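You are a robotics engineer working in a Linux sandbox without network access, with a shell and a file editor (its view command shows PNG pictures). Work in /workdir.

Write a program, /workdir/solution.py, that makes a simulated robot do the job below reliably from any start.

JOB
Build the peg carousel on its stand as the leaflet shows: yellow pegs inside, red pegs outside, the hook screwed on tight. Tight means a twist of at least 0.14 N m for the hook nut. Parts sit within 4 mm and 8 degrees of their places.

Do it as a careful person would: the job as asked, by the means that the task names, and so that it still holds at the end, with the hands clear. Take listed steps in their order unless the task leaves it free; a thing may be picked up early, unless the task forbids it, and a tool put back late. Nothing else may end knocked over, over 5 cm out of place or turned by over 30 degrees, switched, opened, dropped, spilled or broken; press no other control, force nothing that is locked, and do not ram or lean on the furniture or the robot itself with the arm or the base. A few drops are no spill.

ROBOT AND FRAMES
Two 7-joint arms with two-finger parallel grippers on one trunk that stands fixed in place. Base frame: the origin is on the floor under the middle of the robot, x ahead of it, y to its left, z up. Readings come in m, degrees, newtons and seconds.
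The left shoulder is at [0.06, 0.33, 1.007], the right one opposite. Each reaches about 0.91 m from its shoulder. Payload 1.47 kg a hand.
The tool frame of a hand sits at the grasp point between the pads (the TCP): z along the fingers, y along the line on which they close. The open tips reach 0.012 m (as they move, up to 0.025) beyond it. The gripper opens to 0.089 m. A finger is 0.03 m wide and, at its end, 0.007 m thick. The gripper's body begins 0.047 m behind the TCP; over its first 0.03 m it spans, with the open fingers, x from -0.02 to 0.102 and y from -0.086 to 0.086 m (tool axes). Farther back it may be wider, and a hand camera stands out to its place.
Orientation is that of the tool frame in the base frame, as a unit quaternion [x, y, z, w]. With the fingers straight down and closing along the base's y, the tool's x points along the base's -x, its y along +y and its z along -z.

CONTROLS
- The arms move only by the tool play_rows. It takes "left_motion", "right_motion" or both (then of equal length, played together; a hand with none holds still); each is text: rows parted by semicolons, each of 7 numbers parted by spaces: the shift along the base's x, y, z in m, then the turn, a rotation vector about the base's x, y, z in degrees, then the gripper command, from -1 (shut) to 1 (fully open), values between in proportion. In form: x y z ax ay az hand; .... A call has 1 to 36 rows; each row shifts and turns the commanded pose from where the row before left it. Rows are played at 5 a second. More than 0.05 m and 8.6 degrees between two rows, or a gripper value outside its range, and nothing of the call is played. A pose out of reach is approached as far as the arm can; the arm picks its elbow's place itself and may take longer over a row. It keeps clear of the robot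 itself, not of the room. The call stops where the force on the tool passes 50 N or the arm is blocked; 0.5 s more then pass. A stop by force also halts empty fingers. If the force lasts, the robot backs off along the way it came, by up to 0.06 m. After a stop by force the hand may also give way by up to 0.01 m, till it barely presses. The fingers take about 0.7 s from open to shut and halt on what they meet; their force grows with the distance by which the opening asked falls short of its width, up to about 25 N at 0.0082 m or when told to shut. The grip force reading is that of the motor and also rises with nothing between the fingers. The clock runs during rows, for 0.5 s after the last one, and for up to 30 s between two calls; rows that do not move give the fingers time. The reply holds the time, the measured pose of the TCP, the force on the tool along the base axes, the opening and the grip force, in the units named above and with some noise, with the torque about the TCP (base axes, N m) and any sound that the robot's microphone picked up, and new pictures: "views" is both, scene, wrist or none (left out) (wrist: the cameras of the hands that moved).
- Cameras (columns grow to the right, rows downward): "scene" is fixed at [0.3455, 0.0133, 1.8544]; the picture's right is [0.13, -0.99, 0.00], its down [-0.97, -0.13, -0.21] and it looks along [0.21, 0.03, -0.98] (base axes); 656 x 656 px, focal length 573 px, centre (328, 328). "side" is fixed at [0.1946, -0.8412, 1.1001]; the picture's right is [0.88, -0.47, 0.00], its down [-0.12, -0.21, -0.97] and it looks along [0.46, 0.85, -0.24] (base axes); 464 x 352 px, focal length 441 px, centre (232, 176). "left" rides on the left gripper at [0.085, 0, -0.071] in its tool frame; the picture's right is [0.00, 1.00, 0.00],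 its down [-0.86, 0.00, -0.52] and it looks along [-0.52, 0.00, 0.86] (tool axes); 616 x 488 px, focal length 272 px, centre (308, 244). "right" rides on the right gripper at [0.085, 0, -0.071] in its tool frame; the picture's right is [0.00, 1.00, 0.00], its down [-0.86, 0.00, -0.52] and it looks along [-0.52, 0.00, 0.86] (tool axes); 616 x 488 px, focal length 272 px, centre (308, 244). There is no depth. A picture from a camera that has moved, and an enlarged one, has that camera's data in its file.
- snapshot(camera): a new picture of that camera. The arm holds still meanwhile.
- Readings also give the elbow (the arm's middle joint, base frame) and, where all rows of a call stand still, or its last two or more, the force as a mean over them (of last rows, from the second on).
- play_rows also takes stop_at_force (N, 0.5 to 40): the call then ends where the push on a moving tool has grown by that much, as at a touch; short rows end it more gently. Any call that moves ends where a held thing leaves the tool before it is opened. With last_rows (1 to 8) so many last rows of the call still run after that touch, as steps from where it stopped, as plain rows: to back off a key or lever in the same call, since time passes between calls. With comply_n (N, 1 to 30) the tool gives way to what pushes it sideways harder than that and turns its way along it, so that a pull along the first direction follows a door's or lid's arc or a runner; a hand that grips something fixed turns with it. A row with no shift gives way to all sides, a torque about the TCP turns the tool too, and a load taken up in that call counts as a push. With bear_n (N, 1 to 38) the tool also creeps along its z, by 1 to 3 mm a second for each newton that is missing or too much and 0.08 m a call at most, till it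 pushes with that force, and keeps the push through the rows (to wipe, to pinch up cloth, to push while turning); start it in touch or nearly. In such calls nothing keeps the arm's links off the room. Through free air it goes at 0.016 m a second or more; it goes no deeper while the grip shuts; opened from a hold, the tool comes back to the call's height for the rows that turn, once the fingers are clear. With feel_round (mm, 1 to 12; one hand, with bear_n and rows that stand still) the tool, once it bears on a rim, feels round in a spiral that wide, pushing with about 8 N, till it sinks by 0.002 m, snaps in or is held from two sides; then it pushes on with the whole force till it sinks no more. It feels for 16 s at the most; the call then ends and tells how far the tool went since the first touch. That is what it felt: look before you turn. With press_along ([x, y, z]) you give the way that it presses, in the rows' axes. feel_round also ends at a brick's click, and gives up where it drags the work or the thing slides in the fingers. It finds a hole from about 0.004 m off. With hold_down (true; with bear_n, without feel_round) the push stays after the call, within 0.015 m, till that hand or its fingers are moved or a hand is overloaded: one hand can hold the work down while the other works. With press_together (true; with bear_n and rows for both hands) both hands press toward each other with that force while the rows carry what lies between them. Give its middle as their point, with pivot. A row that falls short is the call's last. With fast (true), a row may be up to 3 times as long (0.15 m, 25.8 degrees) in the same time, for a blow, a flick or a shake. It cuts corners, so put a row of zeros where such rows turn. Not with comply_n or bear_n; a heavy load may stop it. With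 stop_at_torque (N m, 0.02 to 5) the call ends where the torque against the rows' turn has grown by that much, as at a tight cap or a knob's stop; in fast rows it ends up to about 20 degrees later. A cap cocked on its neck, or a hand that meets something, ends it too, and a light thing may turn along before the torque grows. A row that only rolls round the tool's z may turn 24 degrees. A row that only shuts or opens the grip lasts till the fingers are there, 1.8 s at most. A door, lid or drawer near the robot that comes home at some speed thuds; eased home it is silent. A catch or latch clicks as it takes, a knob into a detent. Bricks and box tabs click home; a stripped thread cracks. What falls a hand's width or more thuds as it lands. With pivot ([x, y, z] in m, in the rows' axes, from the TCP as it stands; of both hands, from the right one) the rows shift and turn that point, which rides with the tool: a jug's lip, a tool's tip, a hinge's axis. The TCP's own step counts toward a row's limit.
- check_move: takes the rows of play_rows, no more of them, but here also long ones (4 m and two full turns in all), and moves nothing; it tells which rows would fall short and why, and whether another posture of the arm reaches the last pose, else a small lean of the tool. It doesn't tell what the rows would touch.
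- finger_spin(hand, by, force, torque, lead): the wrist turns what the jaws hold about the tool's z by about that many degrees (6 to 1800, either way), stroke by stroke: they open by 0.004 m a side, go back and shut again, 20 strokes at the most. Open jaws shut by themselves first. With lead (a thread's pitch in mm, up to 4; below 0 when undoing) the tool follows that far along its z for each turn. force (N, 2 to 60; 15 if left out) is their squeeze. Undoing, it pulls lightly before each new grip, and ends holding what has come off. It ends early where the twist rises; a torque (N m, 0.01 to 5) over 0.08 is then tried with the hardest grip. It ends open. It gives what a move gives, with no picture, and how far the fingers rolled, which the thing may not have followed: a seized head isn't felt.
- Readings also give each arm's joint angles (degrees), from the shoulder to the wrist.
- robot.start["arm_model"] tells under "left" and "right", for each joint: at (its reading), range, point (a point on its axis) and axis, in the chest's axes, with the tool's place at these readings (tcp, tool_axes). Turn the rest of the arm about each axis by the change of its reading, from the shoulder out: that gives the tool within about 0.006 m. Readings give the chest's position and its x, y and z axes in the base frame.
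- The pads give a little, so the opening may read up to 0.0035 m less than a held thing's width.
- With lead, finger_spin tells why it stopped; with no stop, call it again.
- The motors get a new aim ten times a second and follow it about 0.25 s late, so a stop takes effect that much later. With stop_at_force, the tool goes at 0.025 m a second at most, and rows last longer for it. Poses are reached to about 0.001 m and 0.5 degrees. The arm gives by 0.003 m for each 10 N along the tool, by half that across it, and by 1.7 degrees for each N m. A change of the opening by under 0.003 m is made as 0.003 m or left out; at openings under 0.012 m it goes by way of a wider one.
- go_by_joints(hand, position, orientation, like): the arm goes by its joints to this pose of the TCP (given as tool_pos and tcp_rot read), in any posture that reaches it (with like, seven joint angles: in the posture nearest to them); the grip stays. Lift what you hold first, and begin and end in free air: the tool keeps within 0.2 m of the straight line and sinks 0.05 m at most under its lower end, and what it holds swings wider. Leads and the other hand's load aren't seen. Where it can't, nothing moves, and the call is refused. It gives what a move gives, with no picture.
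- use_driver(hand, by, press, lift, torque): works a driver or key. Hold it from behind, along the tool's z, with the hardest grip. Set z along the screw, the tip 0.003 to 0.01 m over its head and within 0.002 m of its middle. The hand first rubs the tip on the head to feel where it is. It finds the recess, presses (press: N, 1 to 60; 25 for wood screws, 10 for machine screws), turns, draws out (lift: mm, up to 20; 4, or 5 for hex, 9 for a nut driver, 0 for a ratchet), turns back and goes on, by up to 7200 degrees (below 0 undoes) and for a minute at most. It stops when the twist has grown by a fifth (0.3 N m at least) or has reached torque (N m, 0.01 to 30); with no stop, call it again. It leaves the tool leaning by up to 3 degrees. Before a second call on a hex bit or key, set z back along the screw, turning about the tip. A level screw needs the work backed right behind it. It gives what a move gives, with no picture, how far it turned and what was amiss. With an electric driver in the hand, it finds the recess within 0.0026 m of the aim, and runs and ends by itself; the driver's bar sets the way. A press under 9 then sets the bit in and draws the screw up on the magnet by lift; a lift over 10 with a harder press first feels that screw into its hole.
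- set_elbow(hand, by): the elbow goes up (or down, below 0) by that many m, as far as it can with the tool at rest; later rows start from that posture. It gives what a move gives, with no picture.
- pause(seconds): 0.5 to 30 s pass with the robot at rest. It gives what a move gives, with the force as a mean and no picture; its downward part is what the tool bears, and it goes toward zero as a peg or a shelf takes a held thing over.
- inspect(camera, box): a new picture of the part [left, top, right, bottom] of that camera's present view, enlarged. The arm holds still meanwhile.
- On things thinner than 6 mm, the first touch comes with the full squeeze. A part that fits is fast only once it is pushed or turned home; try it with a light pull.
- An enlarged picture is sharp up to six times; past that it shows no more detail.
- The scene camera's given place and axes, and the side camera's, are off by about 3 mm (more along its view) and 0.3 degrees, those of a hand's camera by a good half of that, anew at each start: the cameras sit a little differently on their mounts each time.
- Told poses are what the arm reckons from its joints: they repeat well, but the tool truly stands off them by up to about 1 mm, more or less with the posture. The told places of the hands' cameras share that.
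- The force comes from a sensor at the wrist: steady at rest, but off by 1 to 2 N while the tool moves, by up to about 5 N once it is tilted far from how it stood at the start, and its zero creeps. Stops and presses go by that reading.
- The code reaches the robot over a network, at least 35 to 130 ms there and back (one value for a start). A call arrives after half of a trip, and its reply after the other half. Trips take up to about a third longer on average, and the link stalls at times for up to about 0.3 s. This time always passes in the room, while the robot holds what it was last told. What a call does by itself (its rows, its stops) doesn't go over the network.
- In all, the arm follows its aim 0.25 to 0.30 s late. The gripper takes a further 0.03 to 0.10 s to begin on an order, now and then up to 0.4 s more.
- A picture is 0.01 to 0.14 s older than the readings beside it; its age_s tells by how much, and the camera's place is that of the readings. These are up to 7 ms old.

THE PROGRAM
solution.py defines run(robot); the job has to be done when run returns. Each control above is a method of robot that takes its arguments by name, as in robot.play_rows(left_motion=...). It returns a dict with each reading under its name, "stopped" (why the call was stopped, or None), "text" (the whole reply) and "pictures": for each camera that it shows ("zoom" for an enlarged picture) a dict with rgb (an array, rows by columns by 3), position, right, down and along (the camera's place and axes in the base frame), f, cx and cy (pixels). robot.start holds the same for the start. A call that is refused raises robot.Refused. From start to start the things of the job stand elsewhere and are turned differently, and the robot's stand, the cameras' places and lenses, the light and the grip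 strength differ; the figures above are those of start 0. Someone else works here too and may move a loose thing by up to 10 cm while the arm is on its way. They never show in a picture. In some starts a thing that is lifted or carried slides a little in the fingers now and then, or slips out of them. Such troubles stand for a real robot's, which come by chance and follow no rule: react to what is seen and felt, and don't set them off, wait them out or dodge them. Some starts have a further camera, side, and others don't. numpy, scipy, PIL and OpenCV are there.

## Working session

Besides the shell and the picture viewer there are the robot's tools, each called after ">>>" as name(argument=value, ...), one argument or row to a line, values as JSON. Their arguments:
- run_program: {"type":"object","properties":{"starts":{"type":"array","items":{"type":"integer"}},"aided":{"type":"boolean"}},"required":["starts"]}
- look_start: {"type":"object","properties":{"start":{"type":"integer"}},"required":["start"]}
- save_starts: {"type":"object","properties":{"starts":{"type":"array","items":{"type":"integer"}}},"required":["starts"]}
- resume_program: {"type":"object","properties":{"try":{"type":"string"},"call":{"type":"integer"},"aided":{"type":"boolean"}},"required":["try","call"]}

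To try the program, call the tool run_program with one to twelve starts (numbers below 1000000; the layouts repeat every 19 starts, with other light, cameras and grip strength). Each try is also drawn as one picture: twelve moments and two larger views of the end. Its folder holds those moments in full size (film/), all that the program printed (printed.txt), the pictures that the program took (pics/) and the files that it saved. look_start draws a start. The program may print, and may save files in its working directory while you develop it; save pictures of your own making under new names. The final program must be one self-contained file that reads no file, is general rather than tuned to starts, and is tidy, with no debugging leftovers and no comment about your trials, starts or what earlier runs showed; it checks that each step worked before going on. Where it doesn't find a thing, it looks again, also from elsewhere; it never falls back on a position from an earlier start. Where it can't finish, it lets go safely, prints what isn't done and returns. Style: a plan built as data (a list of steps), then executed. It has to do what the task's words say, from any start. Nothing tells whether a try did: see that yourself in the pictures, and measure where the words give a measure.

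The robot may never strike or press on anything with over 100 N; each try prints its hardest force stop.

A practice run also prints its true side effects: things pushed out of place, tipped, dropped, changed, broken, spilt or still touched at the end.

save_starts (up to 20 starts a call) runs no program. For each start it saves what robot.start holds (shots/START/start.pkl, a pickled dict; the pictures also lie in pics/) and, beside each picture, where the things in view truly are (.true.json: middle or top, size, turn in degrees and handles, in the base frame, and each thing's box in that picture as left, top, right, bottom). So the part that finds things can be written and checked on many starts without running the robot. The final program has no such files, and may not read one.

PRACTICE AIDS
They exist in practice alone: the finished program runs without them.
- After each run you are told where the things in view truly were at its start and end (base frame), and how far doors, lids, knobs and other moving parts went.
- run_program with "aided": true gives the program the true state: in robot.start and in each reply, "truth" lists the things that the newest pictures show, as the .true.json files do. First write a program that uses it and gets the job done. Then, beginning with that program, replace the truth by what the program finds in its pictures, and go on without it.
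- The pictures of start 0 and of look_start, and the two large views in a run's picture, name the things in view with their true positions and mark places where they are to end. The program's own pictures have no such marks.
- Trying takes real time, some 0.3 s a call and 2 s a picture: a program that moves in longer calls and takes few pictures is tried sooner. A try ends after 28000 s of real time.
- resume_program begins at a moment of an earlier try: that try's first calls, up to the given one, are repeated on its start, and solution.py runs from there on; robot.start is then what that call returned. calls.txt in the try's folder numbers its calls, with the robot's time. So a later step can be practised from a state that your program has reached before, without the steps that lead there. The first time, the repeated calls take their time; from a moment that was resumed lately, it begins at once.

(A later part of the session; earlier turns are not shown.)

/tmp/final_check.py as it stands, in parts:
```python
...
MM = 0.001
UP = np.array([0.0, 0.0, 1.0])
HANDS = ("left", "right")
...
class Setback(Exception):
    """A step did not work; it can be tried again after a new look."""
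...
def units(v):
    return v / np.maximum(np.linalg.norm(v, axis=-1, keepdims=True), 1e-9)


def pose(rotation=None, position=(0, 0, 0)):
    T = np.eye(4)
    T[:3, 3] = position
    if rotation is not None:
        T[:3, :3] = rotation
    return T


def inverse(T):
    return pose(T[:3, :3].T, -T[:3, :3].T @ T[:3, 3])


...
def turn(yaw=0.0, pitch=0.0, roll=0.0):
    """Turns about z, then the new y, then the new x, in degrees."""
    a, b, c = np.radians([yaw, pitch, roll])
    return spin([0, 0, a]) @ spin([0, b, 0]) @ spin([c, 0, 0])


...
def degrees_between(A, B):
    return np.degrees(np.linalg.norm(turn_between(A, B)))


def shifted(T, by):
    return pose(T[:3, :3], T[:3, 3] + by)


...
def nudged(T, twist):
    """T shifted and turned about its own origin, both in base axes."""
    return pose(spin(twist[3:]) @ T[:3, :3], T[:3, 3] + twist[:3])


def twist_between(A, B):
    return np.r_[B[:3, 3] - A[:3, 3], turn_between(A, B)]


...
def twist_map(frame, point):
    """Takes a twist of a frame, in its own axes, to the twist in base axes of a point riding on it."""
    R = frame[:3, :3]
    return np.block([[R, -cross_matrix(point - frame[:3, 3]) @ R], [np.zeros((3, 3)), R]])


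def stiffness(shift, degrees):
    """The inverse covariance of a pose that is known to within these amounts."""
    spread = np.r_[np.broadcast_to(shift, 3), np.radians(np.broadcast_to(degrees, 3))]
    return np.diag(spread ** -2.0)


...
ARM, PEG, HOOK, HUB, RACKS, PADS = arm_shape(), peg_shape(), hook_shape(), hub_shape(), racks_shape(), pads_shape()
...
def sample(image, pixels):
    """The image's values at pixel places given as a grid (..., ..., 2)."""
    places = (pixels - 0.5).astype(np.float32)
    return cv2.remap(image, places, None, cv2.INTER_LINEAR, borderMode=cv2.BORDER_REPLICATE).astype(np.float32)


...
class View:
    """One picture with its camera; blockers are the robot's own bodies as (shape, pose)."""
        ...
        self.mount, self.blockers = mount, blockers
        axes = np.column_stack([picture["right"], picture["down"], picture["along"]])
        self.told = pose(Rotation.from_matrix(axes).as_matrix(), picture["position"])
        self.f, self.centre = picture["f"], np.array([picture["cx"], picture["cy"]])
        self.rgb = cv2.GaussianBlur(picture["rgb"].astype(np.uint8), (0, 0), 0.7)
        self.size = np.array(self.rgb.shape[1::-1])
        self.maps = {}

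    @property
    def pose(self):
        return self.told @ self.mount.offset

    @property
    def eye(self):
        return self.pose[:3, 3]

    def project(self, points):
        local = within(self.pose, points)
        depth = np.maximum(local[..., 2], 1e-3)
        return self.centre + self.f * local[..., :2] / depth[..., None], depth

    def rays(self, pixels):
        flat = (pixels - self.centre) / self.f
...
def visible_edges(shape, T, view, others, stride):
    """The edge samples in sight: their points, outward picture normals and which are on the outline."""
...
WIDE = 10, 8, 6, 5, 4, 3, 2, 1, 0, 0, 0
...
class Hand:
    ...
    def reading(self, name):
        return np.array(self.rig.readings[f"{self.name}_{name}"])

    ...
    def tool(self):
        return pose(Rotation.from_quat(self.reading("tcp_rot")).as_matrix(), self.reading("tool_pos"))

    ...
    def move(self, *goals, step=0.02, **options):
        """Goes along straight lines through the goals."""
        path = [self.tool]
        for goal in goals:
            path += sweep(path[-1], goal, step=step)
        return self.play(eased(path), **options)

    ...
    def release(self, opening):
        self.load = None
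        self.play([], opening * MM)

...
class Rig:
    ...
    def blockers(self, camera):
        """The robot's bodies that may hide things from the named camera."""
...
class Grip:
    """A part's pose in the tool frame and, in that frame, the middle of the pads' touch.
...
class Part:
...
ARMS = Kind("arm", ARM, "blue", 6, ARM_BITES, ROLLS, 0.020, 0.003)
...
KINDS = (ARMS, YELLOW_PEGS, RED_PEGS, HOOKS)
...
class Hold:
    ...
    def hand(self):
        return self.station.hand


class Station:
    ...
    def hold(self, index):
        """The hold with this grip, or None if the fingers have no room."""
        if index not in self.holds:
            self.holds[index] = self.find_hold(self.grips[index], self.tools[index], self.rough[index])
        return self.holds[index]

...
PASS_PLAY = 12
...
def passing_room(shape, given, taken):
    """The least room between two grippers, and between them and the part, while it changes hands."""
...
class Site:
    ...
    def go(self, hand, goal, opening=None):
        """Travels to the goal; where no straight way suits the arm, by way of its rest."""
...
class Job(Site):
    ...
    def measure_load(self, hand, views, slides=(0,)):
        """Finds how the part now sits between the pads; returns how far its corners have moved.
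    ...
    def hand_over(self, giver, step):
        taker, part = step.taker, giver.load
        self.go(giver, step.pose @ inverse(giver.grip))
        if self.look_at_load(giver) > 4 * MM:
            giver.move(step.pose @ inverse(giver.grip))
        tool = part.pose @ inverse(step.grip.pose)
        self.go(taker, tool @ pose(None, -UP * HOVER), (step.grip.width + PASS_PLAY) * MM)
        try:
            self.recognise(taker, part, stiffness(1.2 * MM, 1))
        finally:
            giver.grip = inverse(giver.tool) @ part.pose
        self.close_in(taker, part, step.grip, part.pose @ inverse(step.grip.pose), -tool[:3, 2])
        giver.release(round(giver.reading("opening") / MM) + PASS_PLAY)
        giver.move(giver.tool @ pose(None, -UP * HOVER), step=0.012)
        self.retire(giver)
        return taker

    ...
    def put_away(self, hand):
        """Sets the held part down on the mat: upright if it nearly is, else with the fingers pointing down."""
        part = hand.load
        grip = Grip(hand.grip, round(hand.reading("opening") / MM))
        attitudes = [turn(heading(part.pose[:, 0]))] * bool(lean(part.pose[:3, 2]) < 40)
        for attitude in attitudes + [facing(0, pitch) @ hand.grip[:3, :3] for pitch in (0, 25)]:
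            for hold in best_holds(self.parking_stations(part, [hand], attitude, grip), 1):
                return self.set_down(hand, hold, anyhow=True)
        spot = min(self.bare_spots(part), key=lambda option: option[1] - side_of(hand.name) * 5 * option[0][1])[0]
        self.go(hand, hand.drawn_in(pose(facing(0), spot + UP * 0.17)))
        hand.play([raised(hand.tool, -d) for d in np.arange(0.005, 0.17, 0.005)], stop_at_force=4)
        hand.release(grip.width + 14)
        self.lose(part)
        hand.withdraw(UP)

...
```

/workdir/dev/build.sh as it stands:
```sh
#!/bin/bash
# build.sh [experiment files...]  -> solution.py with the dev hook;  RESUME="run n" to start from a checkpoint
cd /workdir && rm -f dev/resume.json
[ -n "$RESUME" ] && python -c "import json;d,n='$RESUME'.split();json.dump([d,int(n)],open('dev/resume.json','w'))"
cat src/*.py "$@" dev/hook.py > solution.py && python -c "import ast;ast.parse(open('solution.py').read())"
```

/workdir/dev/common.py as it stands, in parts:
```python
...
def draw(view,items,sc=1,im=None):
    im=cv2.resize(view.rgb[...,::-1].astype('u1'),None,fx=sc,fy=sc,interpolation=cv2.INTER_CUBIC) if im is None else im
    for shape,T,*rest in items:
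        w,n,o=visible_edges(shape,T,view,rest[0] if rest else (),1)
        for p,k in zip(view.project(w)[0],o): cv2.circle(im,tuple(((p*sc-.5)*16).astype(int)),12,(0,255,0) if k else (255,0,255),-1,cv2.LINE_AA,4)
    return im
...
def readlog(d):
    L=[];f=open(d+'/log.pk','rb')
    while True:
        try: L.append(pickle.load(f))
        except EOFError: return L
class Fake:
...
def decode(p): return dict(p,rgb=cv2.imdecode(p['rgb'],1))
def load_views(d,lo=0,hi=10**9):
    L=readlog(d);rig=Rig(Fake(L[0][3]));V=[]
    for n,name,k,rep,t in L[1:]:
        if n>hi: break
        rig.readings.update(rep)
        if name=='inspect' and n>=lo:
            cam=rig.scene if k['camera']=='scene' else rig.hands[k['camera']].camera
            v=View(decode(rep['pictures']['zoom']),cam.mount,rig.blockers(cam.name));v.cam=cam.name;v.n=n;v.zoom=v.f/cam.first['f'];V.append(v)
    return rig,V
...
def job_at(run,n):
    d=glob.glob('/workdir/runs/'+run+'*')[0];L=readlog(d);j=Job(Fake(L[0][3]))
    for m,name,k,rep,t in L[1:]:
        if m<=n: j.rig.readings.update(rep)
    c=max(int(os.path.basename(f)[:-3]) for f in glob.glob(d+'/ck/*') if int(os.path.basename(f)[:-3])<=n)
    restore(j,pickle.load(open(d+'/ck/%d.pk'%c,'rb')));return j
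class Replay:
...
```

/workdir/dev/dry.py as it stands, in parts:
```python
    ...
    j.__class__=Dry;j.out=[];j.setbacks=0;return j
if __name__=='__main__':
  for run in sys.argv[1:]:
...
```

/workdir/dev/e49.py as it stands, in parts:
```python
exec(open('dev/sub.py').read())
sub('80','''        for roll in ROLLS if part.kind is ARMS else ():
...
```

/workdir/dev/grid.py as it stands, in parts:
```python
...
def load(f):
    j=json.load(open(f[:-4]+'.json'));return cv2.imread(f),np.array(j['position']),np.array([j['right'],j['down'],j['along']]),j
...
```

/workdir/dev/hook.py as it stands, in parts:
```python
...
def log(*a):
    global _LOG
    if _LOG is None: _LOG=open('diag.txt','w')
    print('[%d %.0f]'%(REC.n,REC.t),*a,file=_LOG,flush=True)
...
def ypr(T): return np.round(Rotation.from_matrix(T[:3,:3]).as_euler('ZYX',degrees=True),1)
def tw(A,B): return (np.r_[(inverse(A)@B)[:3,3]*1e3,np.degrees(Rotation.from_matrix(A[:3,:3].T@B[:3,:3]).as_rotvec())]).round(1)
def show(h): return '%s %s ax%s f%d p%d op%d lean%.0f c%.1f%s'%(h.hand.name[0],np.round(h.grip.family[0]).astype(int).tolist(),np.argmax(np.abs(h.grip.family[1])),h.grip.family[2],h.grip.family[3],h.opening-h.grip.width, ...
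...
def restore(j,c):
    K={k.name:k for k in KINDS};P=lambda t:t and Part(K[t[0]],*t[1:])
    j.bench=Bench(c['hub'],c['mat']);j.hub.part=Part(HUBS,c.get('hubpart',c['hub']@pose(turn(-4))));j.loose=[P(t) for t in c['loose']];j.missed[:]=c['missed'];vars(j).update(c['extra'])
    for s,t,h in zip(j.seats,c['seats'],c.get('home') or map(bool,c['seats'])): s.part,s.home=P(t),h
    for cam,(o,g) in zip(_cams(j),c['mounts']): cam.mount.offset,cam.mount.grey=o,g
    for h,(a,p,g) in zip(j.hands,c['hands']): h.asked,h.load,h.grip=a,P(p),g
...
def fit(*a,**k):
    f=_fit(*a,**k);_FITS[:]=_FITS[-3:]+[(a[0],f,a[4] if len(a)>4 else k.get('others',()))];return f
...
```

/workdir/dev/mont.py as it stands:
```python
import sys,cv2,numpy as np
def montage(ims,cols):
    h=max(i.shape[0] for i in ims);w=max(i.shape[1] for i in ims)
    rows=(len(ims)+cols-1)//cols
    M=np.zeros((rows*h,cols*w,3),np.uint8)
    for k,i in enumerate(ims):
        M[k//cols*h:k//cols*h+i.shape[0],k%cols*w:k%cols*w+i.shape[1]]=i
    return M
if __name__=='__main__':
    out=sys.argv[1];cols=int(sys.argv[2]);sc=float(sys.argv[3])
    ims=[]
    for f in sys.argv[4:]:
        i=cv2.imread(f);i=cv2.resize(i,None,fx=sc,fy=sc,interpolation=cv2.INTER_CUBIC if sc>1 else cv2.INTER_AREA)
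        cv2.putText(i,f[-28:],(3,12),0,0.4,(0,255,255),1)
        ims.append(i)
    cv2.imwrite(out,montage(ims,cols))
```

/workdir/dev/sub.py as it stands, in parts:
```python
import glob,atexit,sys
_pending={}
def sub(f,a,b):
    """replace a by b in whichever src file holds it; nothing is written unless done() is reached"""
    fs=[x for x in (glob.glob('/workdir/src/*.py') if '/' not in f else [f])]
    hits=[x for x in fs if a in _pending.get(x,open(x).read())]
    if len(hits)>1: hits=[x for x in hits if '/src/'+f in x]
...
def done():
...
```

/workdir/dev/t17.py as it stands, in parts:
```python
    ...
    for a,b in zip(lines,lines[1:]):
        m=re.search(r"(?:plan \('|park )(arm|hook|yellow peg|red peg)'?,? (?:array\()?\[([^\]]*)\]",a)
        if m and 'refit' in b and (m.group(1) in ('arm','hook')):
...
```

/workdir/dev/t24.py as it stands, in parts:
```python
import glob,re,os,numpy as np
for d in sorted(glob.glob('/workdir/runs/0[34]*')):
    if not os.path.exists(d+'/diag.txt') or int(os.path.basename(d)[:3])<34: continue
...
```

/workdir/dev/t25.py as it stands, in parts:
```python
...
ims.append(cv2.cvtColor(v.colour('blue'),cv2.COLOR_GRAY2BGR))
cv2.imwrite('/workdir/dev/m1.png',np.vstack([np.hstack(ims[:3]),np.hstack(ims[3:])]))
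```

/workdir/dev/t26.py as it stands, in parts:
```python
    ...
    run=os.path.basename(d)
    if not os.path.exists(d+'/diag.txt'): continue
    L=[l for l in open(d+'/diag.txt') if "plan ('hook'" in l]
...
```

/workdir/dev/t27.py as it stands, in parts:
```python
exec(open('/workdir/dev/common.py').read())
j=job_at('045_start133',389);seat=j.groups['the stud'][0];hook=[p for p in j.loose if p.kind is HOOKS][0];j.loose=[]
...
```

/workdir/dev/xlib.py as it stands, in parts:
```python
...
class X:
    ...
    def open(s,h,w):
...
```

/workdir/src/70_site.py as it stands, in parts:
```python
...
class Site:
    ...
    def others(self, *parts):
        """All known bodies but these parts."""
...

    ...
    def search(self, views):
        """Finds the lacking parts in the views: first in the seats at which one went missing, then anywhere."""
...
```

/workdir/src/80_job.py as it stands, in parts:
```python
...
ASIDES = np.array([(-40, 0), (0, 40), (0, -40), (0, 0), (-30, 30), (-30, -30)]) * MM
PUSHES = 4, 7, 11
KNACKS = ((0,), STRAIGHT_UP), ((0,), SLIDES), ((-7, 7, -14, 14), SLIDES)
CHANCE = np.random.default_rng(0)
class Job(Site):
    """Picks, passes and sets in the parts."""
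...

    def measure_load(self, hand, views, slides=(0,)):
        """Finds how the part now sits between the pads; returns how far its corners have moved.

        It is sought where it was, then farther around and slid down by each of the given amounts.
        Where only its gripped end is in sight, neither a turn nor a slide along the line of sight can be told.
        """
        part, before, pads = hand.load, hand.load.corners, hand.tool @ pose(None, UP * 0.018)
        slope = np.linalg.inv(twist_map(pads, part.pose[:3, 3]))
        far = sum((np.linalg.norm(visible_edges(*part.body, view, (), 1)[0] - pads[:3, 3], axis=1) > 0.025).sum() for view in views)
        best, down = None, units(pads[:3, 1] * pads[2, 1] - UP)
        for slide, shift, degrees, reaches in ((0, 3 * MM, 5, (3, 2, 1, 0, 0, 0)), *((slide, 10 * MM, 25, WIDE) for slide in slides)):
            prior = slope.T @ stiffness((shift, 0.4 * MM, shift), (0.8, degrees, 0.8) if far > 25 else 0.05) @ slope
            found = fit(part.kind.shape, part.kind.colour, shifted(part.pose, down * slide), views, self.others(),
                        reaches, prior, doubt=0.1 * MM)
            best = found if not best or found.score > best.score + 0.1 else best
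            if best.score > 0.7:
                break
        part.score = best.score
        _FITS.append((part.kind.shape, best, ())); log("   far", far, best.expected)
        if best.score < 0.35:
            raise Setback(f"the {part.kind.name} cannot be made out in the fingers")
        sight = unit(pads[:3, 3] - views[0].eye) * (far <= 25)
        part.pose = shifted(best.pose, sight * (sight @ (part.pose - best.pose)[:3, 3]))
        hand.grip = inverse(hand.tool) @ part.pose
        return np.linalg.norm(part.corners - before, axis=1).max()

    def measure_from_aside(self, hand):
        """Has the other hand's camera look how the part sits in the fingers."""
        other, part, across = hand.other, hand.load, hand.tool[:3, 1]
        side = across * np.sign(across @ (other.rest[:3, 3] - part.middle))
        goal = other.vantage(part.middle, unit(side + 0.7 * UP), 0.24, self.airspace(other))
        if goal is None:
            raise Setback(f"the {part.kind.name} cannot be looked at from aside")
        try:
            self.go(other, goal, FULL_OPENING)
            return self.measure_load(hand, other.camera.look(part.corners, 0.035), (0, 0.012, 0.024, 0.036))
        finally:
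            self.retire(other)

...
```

```bash
cd /workdir && cat > dev/t28.py <<'EOF'
# data set of first in-hand pictures: /tmp/inhand/*.pk
exec(open('/workdir/dev/common.py').read())
import re
os.makedirs('/tmp/inhand',exist_ok=True)
for d in sorted(glob.glob('/workdir/runs/0[34]*')):
    run=os.path.basename(d)
    if not os.path.exists(d+'/diag.txt') or int(run[:3])<38 or int(run[:3])==44 or not glob.glob(d+'/ck/*'): continue
    D=open(d+'/diag.txt').read().split('\n');L={x[0]:x for x in readlog(d)};start=L[0][3] if 0 in L else None
    if not start: continue
    cks=sorted(int(os.path.basename(f)[:-3]) for f in glob.glob(d+'/ck/*'))
    def state(n,ck=None):
        j=Job(Fake(start))
        for m in sorted(L):
            if 0<m<=n: j.rig.readings.update(L[m][3])
        restore(j,pickle.load(open(d+'/ck/%d.pk'%max(c for c in cks if c<=(ck or n)),'rb')));return j
    def view(j,n):
        cam=j.rig.hands[L[n][2]['camera']].camera
        return View(decode(L[n][3]['pictures']['zoom']),cam.mount,j.rig.blockers(cam.name))
    num=lambda l:int(l[1:].split()[0])-1
    at=None;count=0
    for k,l in enumerate(D):
        m=re.search(r"(?:plan \('|park )(arm|hook|yellow peg|red peg)'?,? (?:array\()?\[([^\]]*)\]",l)
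        if m: at=np.array(m.group(2).replace(',',' ').split(),float);nplan=num(l);nref=nseize=None;passed=None
        elif at is None: continue
        elif 'refit' in l and nref is None: nref=num(l)
        elif 'seized' in l and nseize is None: nseize=num(l)
        elif l.endswith(' passed'): passed=int(l.split()[3])
        elif 'in hand' in l and (nseize and nseize>0 or passed):
            n=num(l);sc=float(l.split()[4])
            try:
                if L[n][1]!='inspect': continue
                name=L[n][2]['camera']
                if passed:
                    c=pickle.load(open(d+'/ck/%d.pk'%passed,'rb'));i=[i for i,h in enumerate(c['hands']) if h[1]][0]
                    kind,grip=c['hands'][i][1][0],c['hands'][i][2];ck=passed;idx=None
                    if list(HANDS)[i]!=name: continue
                else:
                    j=state(nref,nplan);p=min(j.loose,key=lambda p:np.linalg.norm(p.pose[:3,3]-at));idx=j.loose.index(p);ck=nplan
                    if L[nref][2]['camera']!=name: continue
                    f=fit(p.kind.shape,p.kind.colour,p.pose,[view(j,nref)],j.others(p),prior=stiffness((2*MM,2*MM,.8*MM),(1,1,3)),doubt=.1*MM)
                    G=inverse(state(nseize,nplan).rig.hands[name].tool)@f.pose
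                    g=min(p.kind.grips,key=lambda g:np.linalg.norm(twist_between(np.eye(4),G@inverse(g.pose))*(1,1,1,.1,.1,.1)))
                    off=twist_between(np.eye(4),G@inverse(g.pose));grip=nudged(np.eye(4),off*(1,0,1,0,1,0))@g.pose;kind=p.kind.name
                j=state(n,ck)
                pickle.dump(dict(start={a:(b if a!='pictures' else {c:dict(q,rgb=None) for c,q in b.items()}) for a,b in start.items()},readings={a:b for a,b in j.rig.readings.items() if a!='pictures'},
                   ck=pickle.load(open(d+'/ck/%d.pk'%max(c for c in cks if c<=ck),'rb')),idx=idx,kind=kind,grip=grip,name=name,pic=L[n][3]['pictures']['zoom'],score=sc),open('/tmp/inhand/%s_%04d.pk'%(run,n),'wb'));count+=1
            except Exception as e: print('  ',run,n,repr(e))
            finally: nseize=-1;passed=None
    print(run,count,end='; ',flush=True)
EOF
timeout 570 python dev/t28.py; ls /tmp/inhand | wc -l
```

```text
038_start27 23; 038_start28 22; 038_start29 23; 038_start30 23; 038_start31 23; 038_start32 21; 038_start34 22; 038_start37 7; 039_start19 21; 039_start21 26; 039_start22 10; 039_start23 27; 039_start24 22; 039_start25 28; 039_start33 24; 039_start37 22; 040_start100 23; 040_start101 27; 040_start102 30; 040_start103 23; 040_start104 22; 040_start105 23; 040_start106 23; 040_start107 23; 040_start108 21; 040_start109 24; 040_start110 22; 040_start22 0; 041_start112 23; 041_start113 22; 041_start114 21; 041_start115 22; 041_start116 27; 041_start117 21; 041_start118 24; 041_start22 21; 043_start124 22; 045_start124 24; 045_start127 20; 045_start128 24; 045_start129 22; 045_start130 23; 045_start131 23; 045_start132 22; 045_start133 16; 982
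```

```bash
cd /workdir && cat > dev/e50.py <<'EOF'
exec(open('dev/sub.py').read())
sub('80','''        It is sought where it was, then farther around and slid down by each of the given amounts.
        Where only its gripped end is in sight, neither a turn nor a slide along the line of sight can be told.
        """
        part, before, pads = hand.load, hand.load.corners, hand.tool @ pose(None, UP * 0.018)
        slope = np.linalg.inv(twist_map(pads, part.pose[:3, 3]))
        far = sum((np.linalg.norm(visible_edges(*part.body, view, (), 1)[0] - pads[:3, 3], axis=1) > 0.025).sum() for view in views)
        best, down = None, units(pads[:3, 1] * pads[2, 1] - UP)
        for slide, shift, degrees, reaches in ((0, 3 * MM, 5, (3, 2, 1, 0, 0, 0)), *((slide, 10 * MM, 25, WIDE) for slide in slides)):
            prior = slope.T @ stiffness((shift, 0.4 * MM, shift), (0.8, degrees, 0.8) if far > 25 else 0.05) @ slope
            found = fit(part.kind.shape, part.kind.colour, shifted(part.pose, down * slide), views, self.others(),
                        reaches, prior, doubt=0.1 * MM)
            best = found if not best or found.score > best.score + 0.1 else best
            if best.score > 0.7:
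                break
''','''        It is sought where it was, then farther around, slid down by each of the given amounts and swung between the pads.
        Where only its gripped end is in sight, neither a turn nor a slide along the line of sight can be told.
        """
        part, before, pads = hand.load, hand.load.corners, hand.tool @ pose(None, UP * 0.018)
        far = sum((np.linalg.norm(visible_edges(*part.body, view, (), 1)[0] - pads[:3, 3], axis=1) > 0.025).sum() for view in views)
        down = units(pads[:3, 1] * pads[2, 1] - UP)

        def sought(T, shift=10 * MM, degrees=25, reaches=WIDE):
            slope = np.linalg.inv(twist_map(pads, T[:3, 3]))
            prior = slope.T @ stiffness((shift, 0.4 * MM, shift), (0.8, degrees, 0.8) if far > 25 else 0.05) @ slope
            return fit(part.kind.shape, part.kind.colour, T, views, self.others(), reaches, prior, doubt=0.1 * MM)

        best = sought(part.pose, 3 * MM, 5, (3, 2, 1, 0, 0, 0))
        for slide in slides:
            if best.score < 0.7 and (found := sought(shifted(part.pose, down * slide))).score > best.score + 0.1:
                best = found
        if best.score < 0.6 and far > 25:
            found = max((sought(pads @ pose(turn(0, swing)) @ inverse(pads) @ part.pose) for swing in SWINGS), key=lambda f: f.merit)
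            best = found if found.sure and found.score > best.score + 0.2 and found.merit > best.merit else best
''')
sub('80','''PUSHES = 4, 7, 11
''','''PUSHES, SWINGS = (4, 7, 11), (15, -15, 30, -30, 45, -45, 60, -60, 75, -75)
''')
done()
EOF
cp -r src /tmp/src_e49 && python dev/e50.py && cat > dev/t29.py <<'EOF'
exec(open('/workdir/dev/common.py').read())
import textwrap,re
_o=open('/tmp/src_e49/80_job.py').read();_o=_o[_o.index('    def measure_load'):_o.index('    def measure_from_aside')]
exec(textwrap.dedent(_o).replace('def measure_load','def old_measure'))
def case(f,swing=0,slide=0):
    c=pickle.load(open(f,'rb'));j=Job(Fake(c['start']));j.rig.readings.update(c['readings']);restore(j,c['ck'])
    if c['idx'] is not None: del j.loose[c['idx']]
    for h in j.hands: h.load=None
    h=j.rig.hands[c['name']];K={k.name:k for k in KINDS}[c['kind']];pads=pose(None,UP*.018)
    h.grip=pads@pose(turn(0,swing))@inverse(pads)@c['grip'];h.load=Part(K,h.tool@h.grip);h.asked=0
    return c,j,h,View(decode(c['pic']),h.camera.mount,j.rig.blockers(h.name))
def run1(f,fn,swing=0):
    c,j,h,v=case(f,swing);g=h.grip
    try: m=fn(j,h,[v])
    except Setback: m=None
    return c,h,v,m,h.load.score
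if __name__=='__main__':
  ims=[]
  for f in sorted(glob.glob('/tmp/inhand/*')):
    if pickle.load(open(f,'rb'))['score']>.68: continue
    c,h0,v,m0,s0=run1(f,old_measure);c,h1,v,m1,s1=run1(f,Job.measure_load)
    diff=np.linalg.norm(h0.load.corners-h1.load.corners,axis=1).max()
    if diff>MM or (m0 is None)!=(m1 is None) or s1<.5:
        print(os.path.basename(f),c['kind'],'log %.2f old %.2f new %.2f'%(c['score'],s0,s1),'diff %.0f'%(diff*1e3),tw(h0.load.pose,h1.load.pose),flush=True)
        im=draw(v,[h1.load.body]);cv2.putText(im,'%s %.2f %.2f'%(os.path.basename(f)[:-3],s0,s1),(5,25),0,.8,(255,255,255),2);ims.append(cv2.resize(im,(370,293),interpolation=cv2.INTER_AREA))
  while len(ims)%5: ims.append(ims[0]*0)
  cv2.imwrite('/workdir/dev/m1.png',np.vstack([np.hstack(ims[k:k+5]) for k in range(0,len(ims),5)]))
EOF
timeout 570 python dev/t29.py
```

```text
edited ['80_job.py']
039_start23_0253.pk arm log 0.58 old 0.56 new 0.81 diff 78 [  4.5  -0.1  -1.1  -0.1 -42.4   0.1]
039_start24_0104.pk arm log 0.50 old 0.48 new 0.69 diff 6 [ 0.3 -0.3 -0.4 -0.3 -0.3 -2.9]
039_start24_0392.pk yellow peg log 0.54 old 0.46 new 0.46 diff 0 [0. 0. 0. 0. 0. 0.]
039_start24_0447.pk yellow peg log 0.41 old 0.37 new 0.37 diff 0 [0. 0. 0. 0. 0. 0.]
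040_start100_0151.pk arm log 0.45 old 0.45 new 0.45 diff 0 [0. 0. 0. 0. 0. 0.]
040_start100_0392.pk yellow peg log 0.42 old 0.42 new 0.42 diff 0 [0. 0. 0. 0. 0. 0.]
040_start100_0491.pk yellow peg log 0.42 old 0.38 new 0.38 diff 0 [0. 0. 0. 0. 0. 0.]
040_start102_0194.pk arm log 0.45 old 0.45 new 0.45 diff 0 [0. 0. 0. 0. 0. 0.]
040_start102_0557.pk yellow peg log 0.41 old 0.41 new 0.41 diff 0 [0. 0. 0. 0. 0. 0.]
040_start102_0585.pk yellow peg log 0.45 old 0.45 new 0.45 diff 0 [0. 0. 0. 0. 0. 0.]
040_start102_0831.pk red peg log 0.59 old 0.42 new 0.42 diff 0 [0. 0. 0. 0. 0. 0.]
040_start106_0454.pk yellow peg log 0.39 old 0.41 new 0.41 diff 0 [0. 0. 0. 0. 0. 0.]
040_start107_0142.pk arm log 0.47 old 0.44 new 0.44 diff 0 [0. 0. 0. 0. 0. 0.]
040_start108_0458.pk yellow peg log 0.44 old 0.41 new 0.41 diff 0 [0. 0. 0. 0. 0. 0.]
045_start124_0221.pk arm log 0.46 old 0.46 new 0.92 diff 52 [ 11.7 -47.3   0.    0.1   0.1  27.5]
```

View /workdir/dev/m1.png

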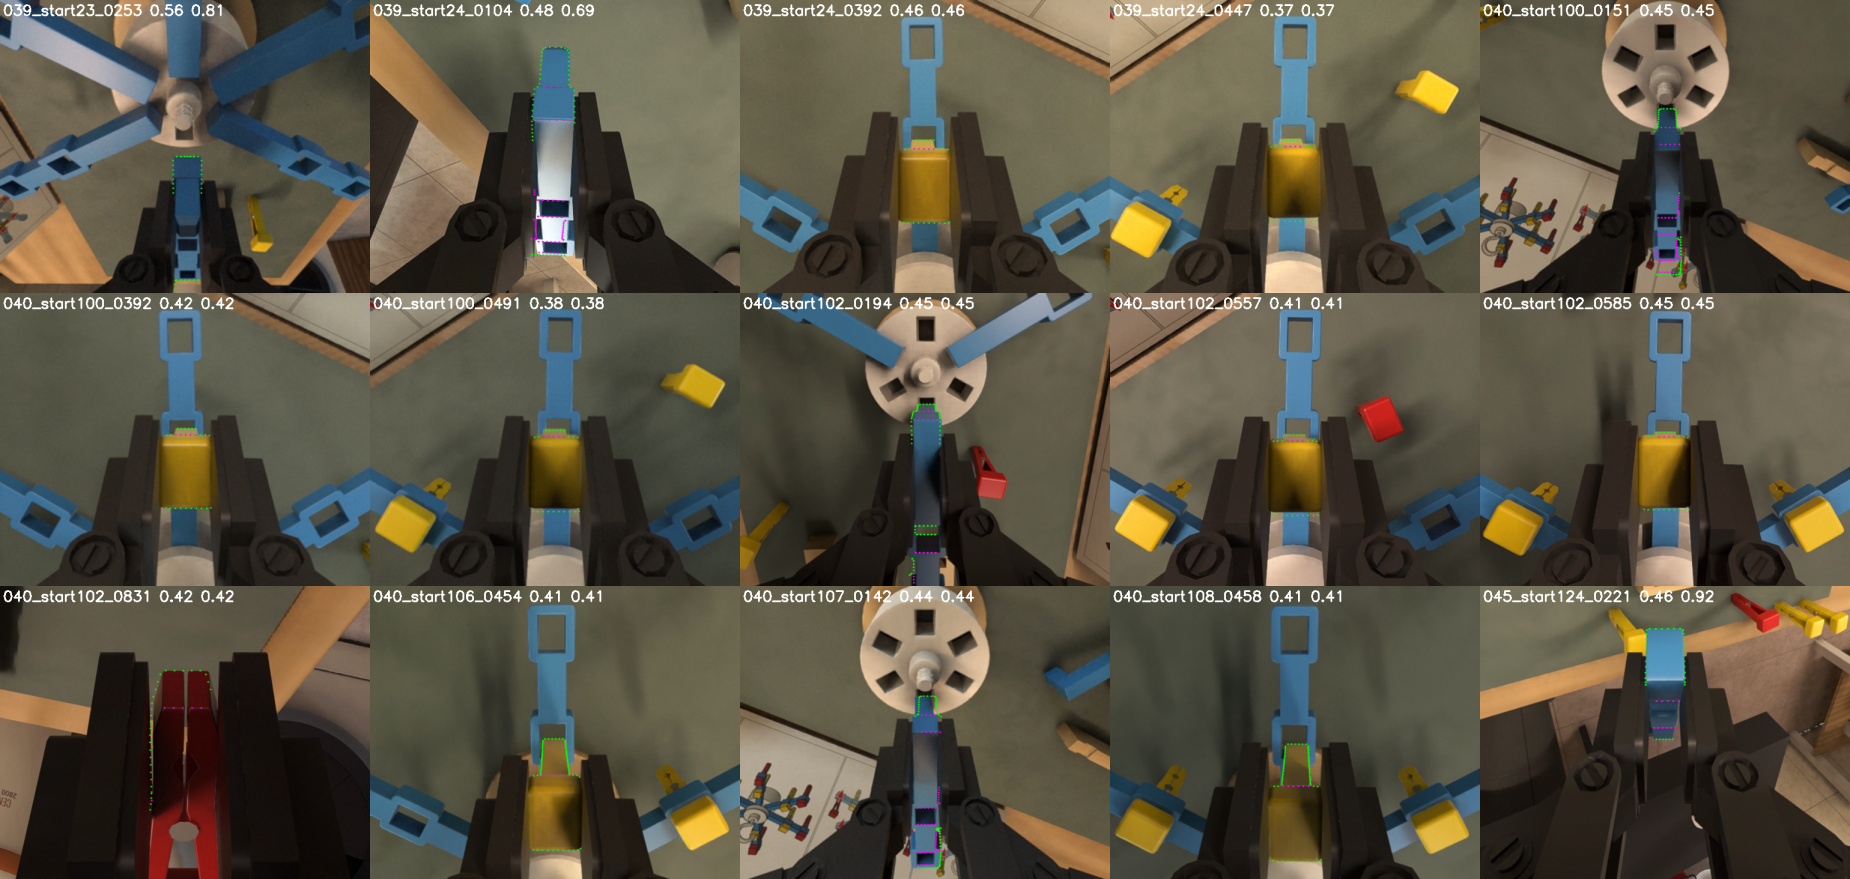

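```bash
cd /workdir && cat > dev/e51.py <<'EOF'
exec(open('dev/sub.py').read())
sub('80','''            best = found if found.sure and found.score > best.score + 0.2 and found.merit > best.merit else best
''','''            if found.sure and found.score > best.score + 0.2 and degrees_between(found.pose, best.pose) > 8:
                best = found
''')
done()
EOF
python dev/e51.py && cat > dev/t30.py <<'EOF'
exec(open('/workdir/dev/t29.py').read().split("if __name__")[0])
import collections,random
fs=[f for f in sorted(glob.glob('/tmp/inhand/*')) if pickle.load(open(f,'rb'))['score']>.75]
by=collections.defaultdict(list)
for f in fs: by[pickle.load(open(f,'rb'))['kind'].split()[-1]].append(f)
random.seed(int(sys.argv[1]))
for kind,F in by.items():
    T=collections.defaultdict(collections.Counter)
    for f in random.sample(F,min(len(F),30)):
        c,h,v,m,s=run1(f,old_measure);true=h.load.corners
        for sw in (10,-10,25,-25,50,-50):
            for nm,fn in (('old',old_measure),('new',Job.measure_load)):
                c,h,v,m,s=run1(f,fn,sw);e=np.linalg.norm(h.load.corners-true,axis=1).max()
                T[abs(sw),nm]['refused' if m is None else 'right' if e<4*MM else 'near' if e<10*MM else 'WRONG']+=1
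    for k in sorted(T): print(kind,k,dict(sorted(T[k].items())),flush=True)
EOF
timeout 570 python dev/t30.py 0
```

```text
edited ['80_job.py']
peg (10, 'new') {'WRONG': 1, 'near': 20, 'right': 39}
peg (10, 'old') {'WRONG': 1, 'near': 20, 'right': 39}
peg (25, 'new') {'WRONG': 15, 'near': 1, 'right': 44}
peg (25, 'old') {'WRONG': 16, 'near': 1, 'refused': 1, 'right': 42}
peg (50, 'new') {'WRONG': 25, 'near': 4, 'refused': 13, 'right': 18}
peg (50, 'old') {'WRONG': 34, 'near': 4, 'refused': 16, 'right': 6}
hook (10, 'new') {'WRONG': 8, 'near': 5, 'right': 47}
hook (10, 'old') {'WRONG': 10, 'near': 8, 'refused': 1, 'right': 41}
hook (25, 'new') {'WRONG': 6, 'refused': 2, 'right': 52}
hook (25, 'old') {'WRONG': 24, 'refused': 23, 'right': 13}
hook (50, 'new') {'WRONG': 3, 'refused': 2, 'right': 55}
hook (50, 'old') {'WRONG': 12, 'refused': 48}
arm (10, 'new') {'WRONG': 7, 'near': 3, 'right': 50}
arm (10, 'old') {'WRONG': 10, 'near': 2, 'refused': 1, 'right': 47}
arm (25, 'new') {'WRONG': 4, 'near': 4, 'refused': 1, 'right': 51}
arm (25, 'old') {'WRONG': 21, 'near': 2, 'refused': 15, 'right': 22}
arm (50, 'new') {'WRONG': 5, 'refused': 14, 'right': 41}
arm (50, 'old') {'WRONG': 16, 'refused': 42, 'right': 2}
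```

```bash
cd /workdir && cat > dev/t31.py <<'EOF'
exec(open('/workdir/dev/t29.py').read().split("if __name__")[0])
# real pictures: how much better does the best swung guess score than the plain fit?
_n=open('/workdir/src/80_job.py').read();_n=_n[_n.index('    def measure_load'):_n.index('    def measure_from_aside')]
_n=_n.replace('best.score < 0.6 and','best.score < 0.8 and').replace('            if found.sure and found.score > best.score + 0.2','            OUT.append((best.score,best.expected,found.score,found.expected,degrees_between(found.pose,best.pose),found.merit-best.merit))\n            if False and found.score > best.score + 0.2')
exec(textwrap.dedent(_n).replace('def measure_load','def probe'))
n=0
for f in sorted(glob.glob('/tmp/inhand/*'))[int(sys.argv[1])::2]:
    if pickle.load(open(f,'rb'))['score']>.8: continue
    OUT=[];c,h,v,m,s=run1(f,probe);n+=len(OUT)
    for o in OUT:
        if o[2]>o[0]+.06 and o[4]>4: print(os.path.basename(f),c['kind'],'%.2f/%d -> %.2f/%d  %.0f deg merit %+.0f'%o,flush=True)
print(n,'probed')
EOF
(timeout 560 python dev/t31.py 0 > /tmp/a0.txt 2>&1 &  timeout 560 python dev/t31.py 1 > /tmp/a1.txt 2>&1; wait); sort /tmp/a0.txt /tmp/a1.txt
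```

```text
039_start21_0489.pk yellow peg 0.51/74 -> 0.71/26  41 deg merit +5
039_start23_0253.pk arm 0.56/61 -> 0.81/42  42 deg merit +26
039_start37_0492.pk yellow peg 0.66/74 -> 0.77/26  17 deg merit -7
040_start106_0454.pk yellow peg 0.41/74 -> 0.81/26  18 deg merit +40
040_start108_0399.pk yellow peg 0.59/75 -> 0.71/26  17 deg merit +8
040_start108_0458.pk yellow peg 0.41/73 -> 0.68/26  42 deg merit +25
043_start124_0607.pk yellow peg 0.60/82 -> 0.71/86  6 deg merit +6
045_start124_0221.pk arm 0.46/96 -> 0.92/54  27 deg merit +68
045_start124_0443.pk yellow peg 0.65/74 -> 0.77/26  20 deg merit +4
70 probed
81 probed
```

```bash
cd /workdir && cat > dev/e52.py <<'EOF'
exec(open('dev/sub.py').read())
t=open('src/80_job.py').read()
old=t[t.index('        part, before, pads = hand.load'):t.index('        part.score = best.score\n        _FITS')]
sub('80',old,'''        part, before, pads = hand.load, hand.load.corners, hand.tool @ pose(None, UP * 0.018)
        down = units(pads[:3, 1] * pads[2, 1] - UP)

        def sticks_out(T):
            edges = (visible_edges(part.kind.shape, T, view, (), 1)[0] for view in views)
            return sum((np.linalg.norm(points - pads[:3, 3], axis=1) > 0.025).sum() for points in edges) > 25

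        def sought(T, shift=10 * MM, degrees=25, reaches=WIDE):
            slope = np.linalg.inv(twist_map(pads, T[:3, 3]))
            prior = slope.T @ stiffness((shift, 0.4 * MM, shift), (0.8, degrees, 0.8) if whole else 0.05) @ slope
            return fit(part.kind.shape, part.kind.colour, T, views, self.others(), reaches, prior, doubt=0.1 * MM)

        whole = sticks_out(part.pose)
        best = sought(part.pose, 3 * MM, 5, (3, 2, 1, 0, 0, 0))
        for slide in slides:
            if best.score < 0.7 and (found := sought(shifted(part.pose, down * slide))).score > best.score + 0.1:
                best = found
        if whole and best.score < 0.7:
            swung = (sought(pads @ pose(turn(0, swing)) @ inverse(pads) @ part.pose) for swing in SWINGS)
            better = [f for f in swung if f.sure and f.score > best.score + 0.15 and degrees_between(f.pose, best.pose) > 7]
            best = max((f for f in better if sticks_out(f.pose)), key=lambda f: f.merit, default=best)
''')
sub('80','log("   far", far, best.expected)','log("   far", whole, best.expected)')
sub('80','* (far <= 25)','* (not whole)')
done()
EOF
python dev/e52.py && sed -i 's/>.68: continue/>.74: continue/; s/ or s1<.5:/:/' dev/t29.py && (timeout 560 python dev/t29.py > /tmp/a0.txt 2>&1 & timeout 560 python dev/t30.py 0 > /tmp/a1.txt 2>&1; wait); cat /tmp/a0.txt /tmp/a1.txt
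```

```text
edited ['80_job.py']
039_start23_0253.pk arm log 0.58 old 0.56 new 0.81 diff 78 [  4.5  -0.1  -1.1  -0.1 -42.4   0.1]
045_start124_0221.pk arm log 0.46 old 0.46 new 0.92 diff 52 [ 11.7 -47.3   0.    0.1   0.1  27.5]
peg (10, 'new') {'WRONG': 1, 'near': 20, 'right': 39}
peg (10, 'old') {'WRONG': 1, 'near': 20, 'right': 39}
peg (25, 'new') {'WRONG': 15, 'near': 1, 'right': 44}
peg (25, 'old') {'WRONG': 16, 'near': 1, 'refused': 1, 'right': 42}
peg (50, 'new') {'WRONG': 23, 'near': 2, 'refused': 13, 'right': 22}
peg (50, 'old') {'WRONG': 34, 'near': 4, 'refused': 16, 'right': 6}
hook (10, 'new') {'WRONG': 6, 'near': 4, 'right': 50}
hook (10, 'old') {'WRONG': 10, 'near': 8, 'refused': 1, 'right': 41}
hook (25, 'new') {'WRONG': 4, 'refused': 2, 'right': 54}
hook (25, 'old') {'WRONG': 24, 'refused': 23, 'right': 13}
hook (50, 'new') {'WRONG': 3, 'refused': 2, 'right': 55}
hook (50, 'old') {'WRONG': 12, 'refused': 48}
arm (10, 'new') {'WRONG': 7, 'near': 3, 'right': 50}
arm (10, 'old') {'WRONG': 10, 'near': 2, 'refused': 1, 'right': 47}
arm (25, 'new') {'WRONG': 4, 'near': 4, 'right': 52}
arm (25, 'old') {'WRONG': 21, 'near': 2, 'refused': 15, 'right': 22}
arm (50, 'new') {'WRONG': 3, 'refused': 14, 'right': 43}
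arm (50, 'old') {'WRONG': 16, 'refused': 42, 'right': 2}
```

```bash
cd /workdir && cat > dev/e53.py <<'EOF'
exec(open('dev/sub.py').read())
sub('80','''            giver.move(step.pose @ inverse(giver.grip))
''','''            if passing_room(part.kind.shape, giver.present_grip, step.grip) < 4 * MM:
                raise Setback(f"the {part.kind.name} has turned too far in the fingers")
            self.go(giver, step.pose @ inverse(giver.grip))
''')
sub('80','''        giver.release(round(giver.reading("opening") / MM) + PASS_PLAY)
''','''        giver.release(giver.present_grip.width + PASS_PLAY)
''')
sub('80','''        part = hand.load
        grip = Grip(hand.grip, round(hand.reading("opening") / MM))
''','''        part, grip = hand.load, hand.present_grip
''')
sub('50','''    @property
    def bodies(self):
        return [(self.shape''','''    @property
    def present_grip(self):
        return Grip(self.grip, round(self.reading("opening") / MM))

    @property
    def bodies(self):
        return [(self.shape''')
done()
EOF
python dev/e53.py && python dev/final.py /tmp/final_check.py && dev/build.sh && echo built && cat > /tmp/t.py <<'EOF'
exec(open('/workdir/dev/t29.py').read().split("if __name__")[0])
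c,j,h,v=case('/tmp/inhand/045_start124_0221.pk');print(j.measure_load(h,[v]),h.present_grip.width,type(h.present_grip.width))
for g in [g for g in ARMS.grips if g.family==((25,0,6),Y,1,0)][:4]: print(g.offset,passing_room(ARM,h.present_grip,g))
j.set_down=lambda hand,hold,anyhow:print('set down at',hold.station.pose[:3,3],ypr(hold.station.pose),show(hold))
j.put_away(h)
EOF
python /tmp/t.py
```

```text
edited ['80_job.py', '50_robot.py']
2589 lines; longest 140
built
0.05456319830470542 12 <class 'int'>
(0, 1.5) 0.006171575
(0, 4.5) 0.006171575
(0, 9) 0.006171575
(0, 18) 0.006171575Traceback (most recent call last):
  File "/tmp/t.py", line 5, in <module>
    j.put_away(h)
    ~~~~~~~~~~^^^
  File "/workdir/src/80_job.py", line 525, in put_away
    return self.set_down(hand, hold, anyhow=True)
           ~~~~~~~~~~~~~^^^^^^^^^^^^^^^^^^^^^^^^^
  File "/tmp/t.py", line 4, in <lambda>
    j.set_down=lambda hand,hold,anyhow:print('set down at',hold.station.pose[:3,3],ypr(hold.station.pose),show(hold))
                                                                                                          ~~~~^^^^^^
  File "<string>", line 2, in show
IndexError: tuple index out of range
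```

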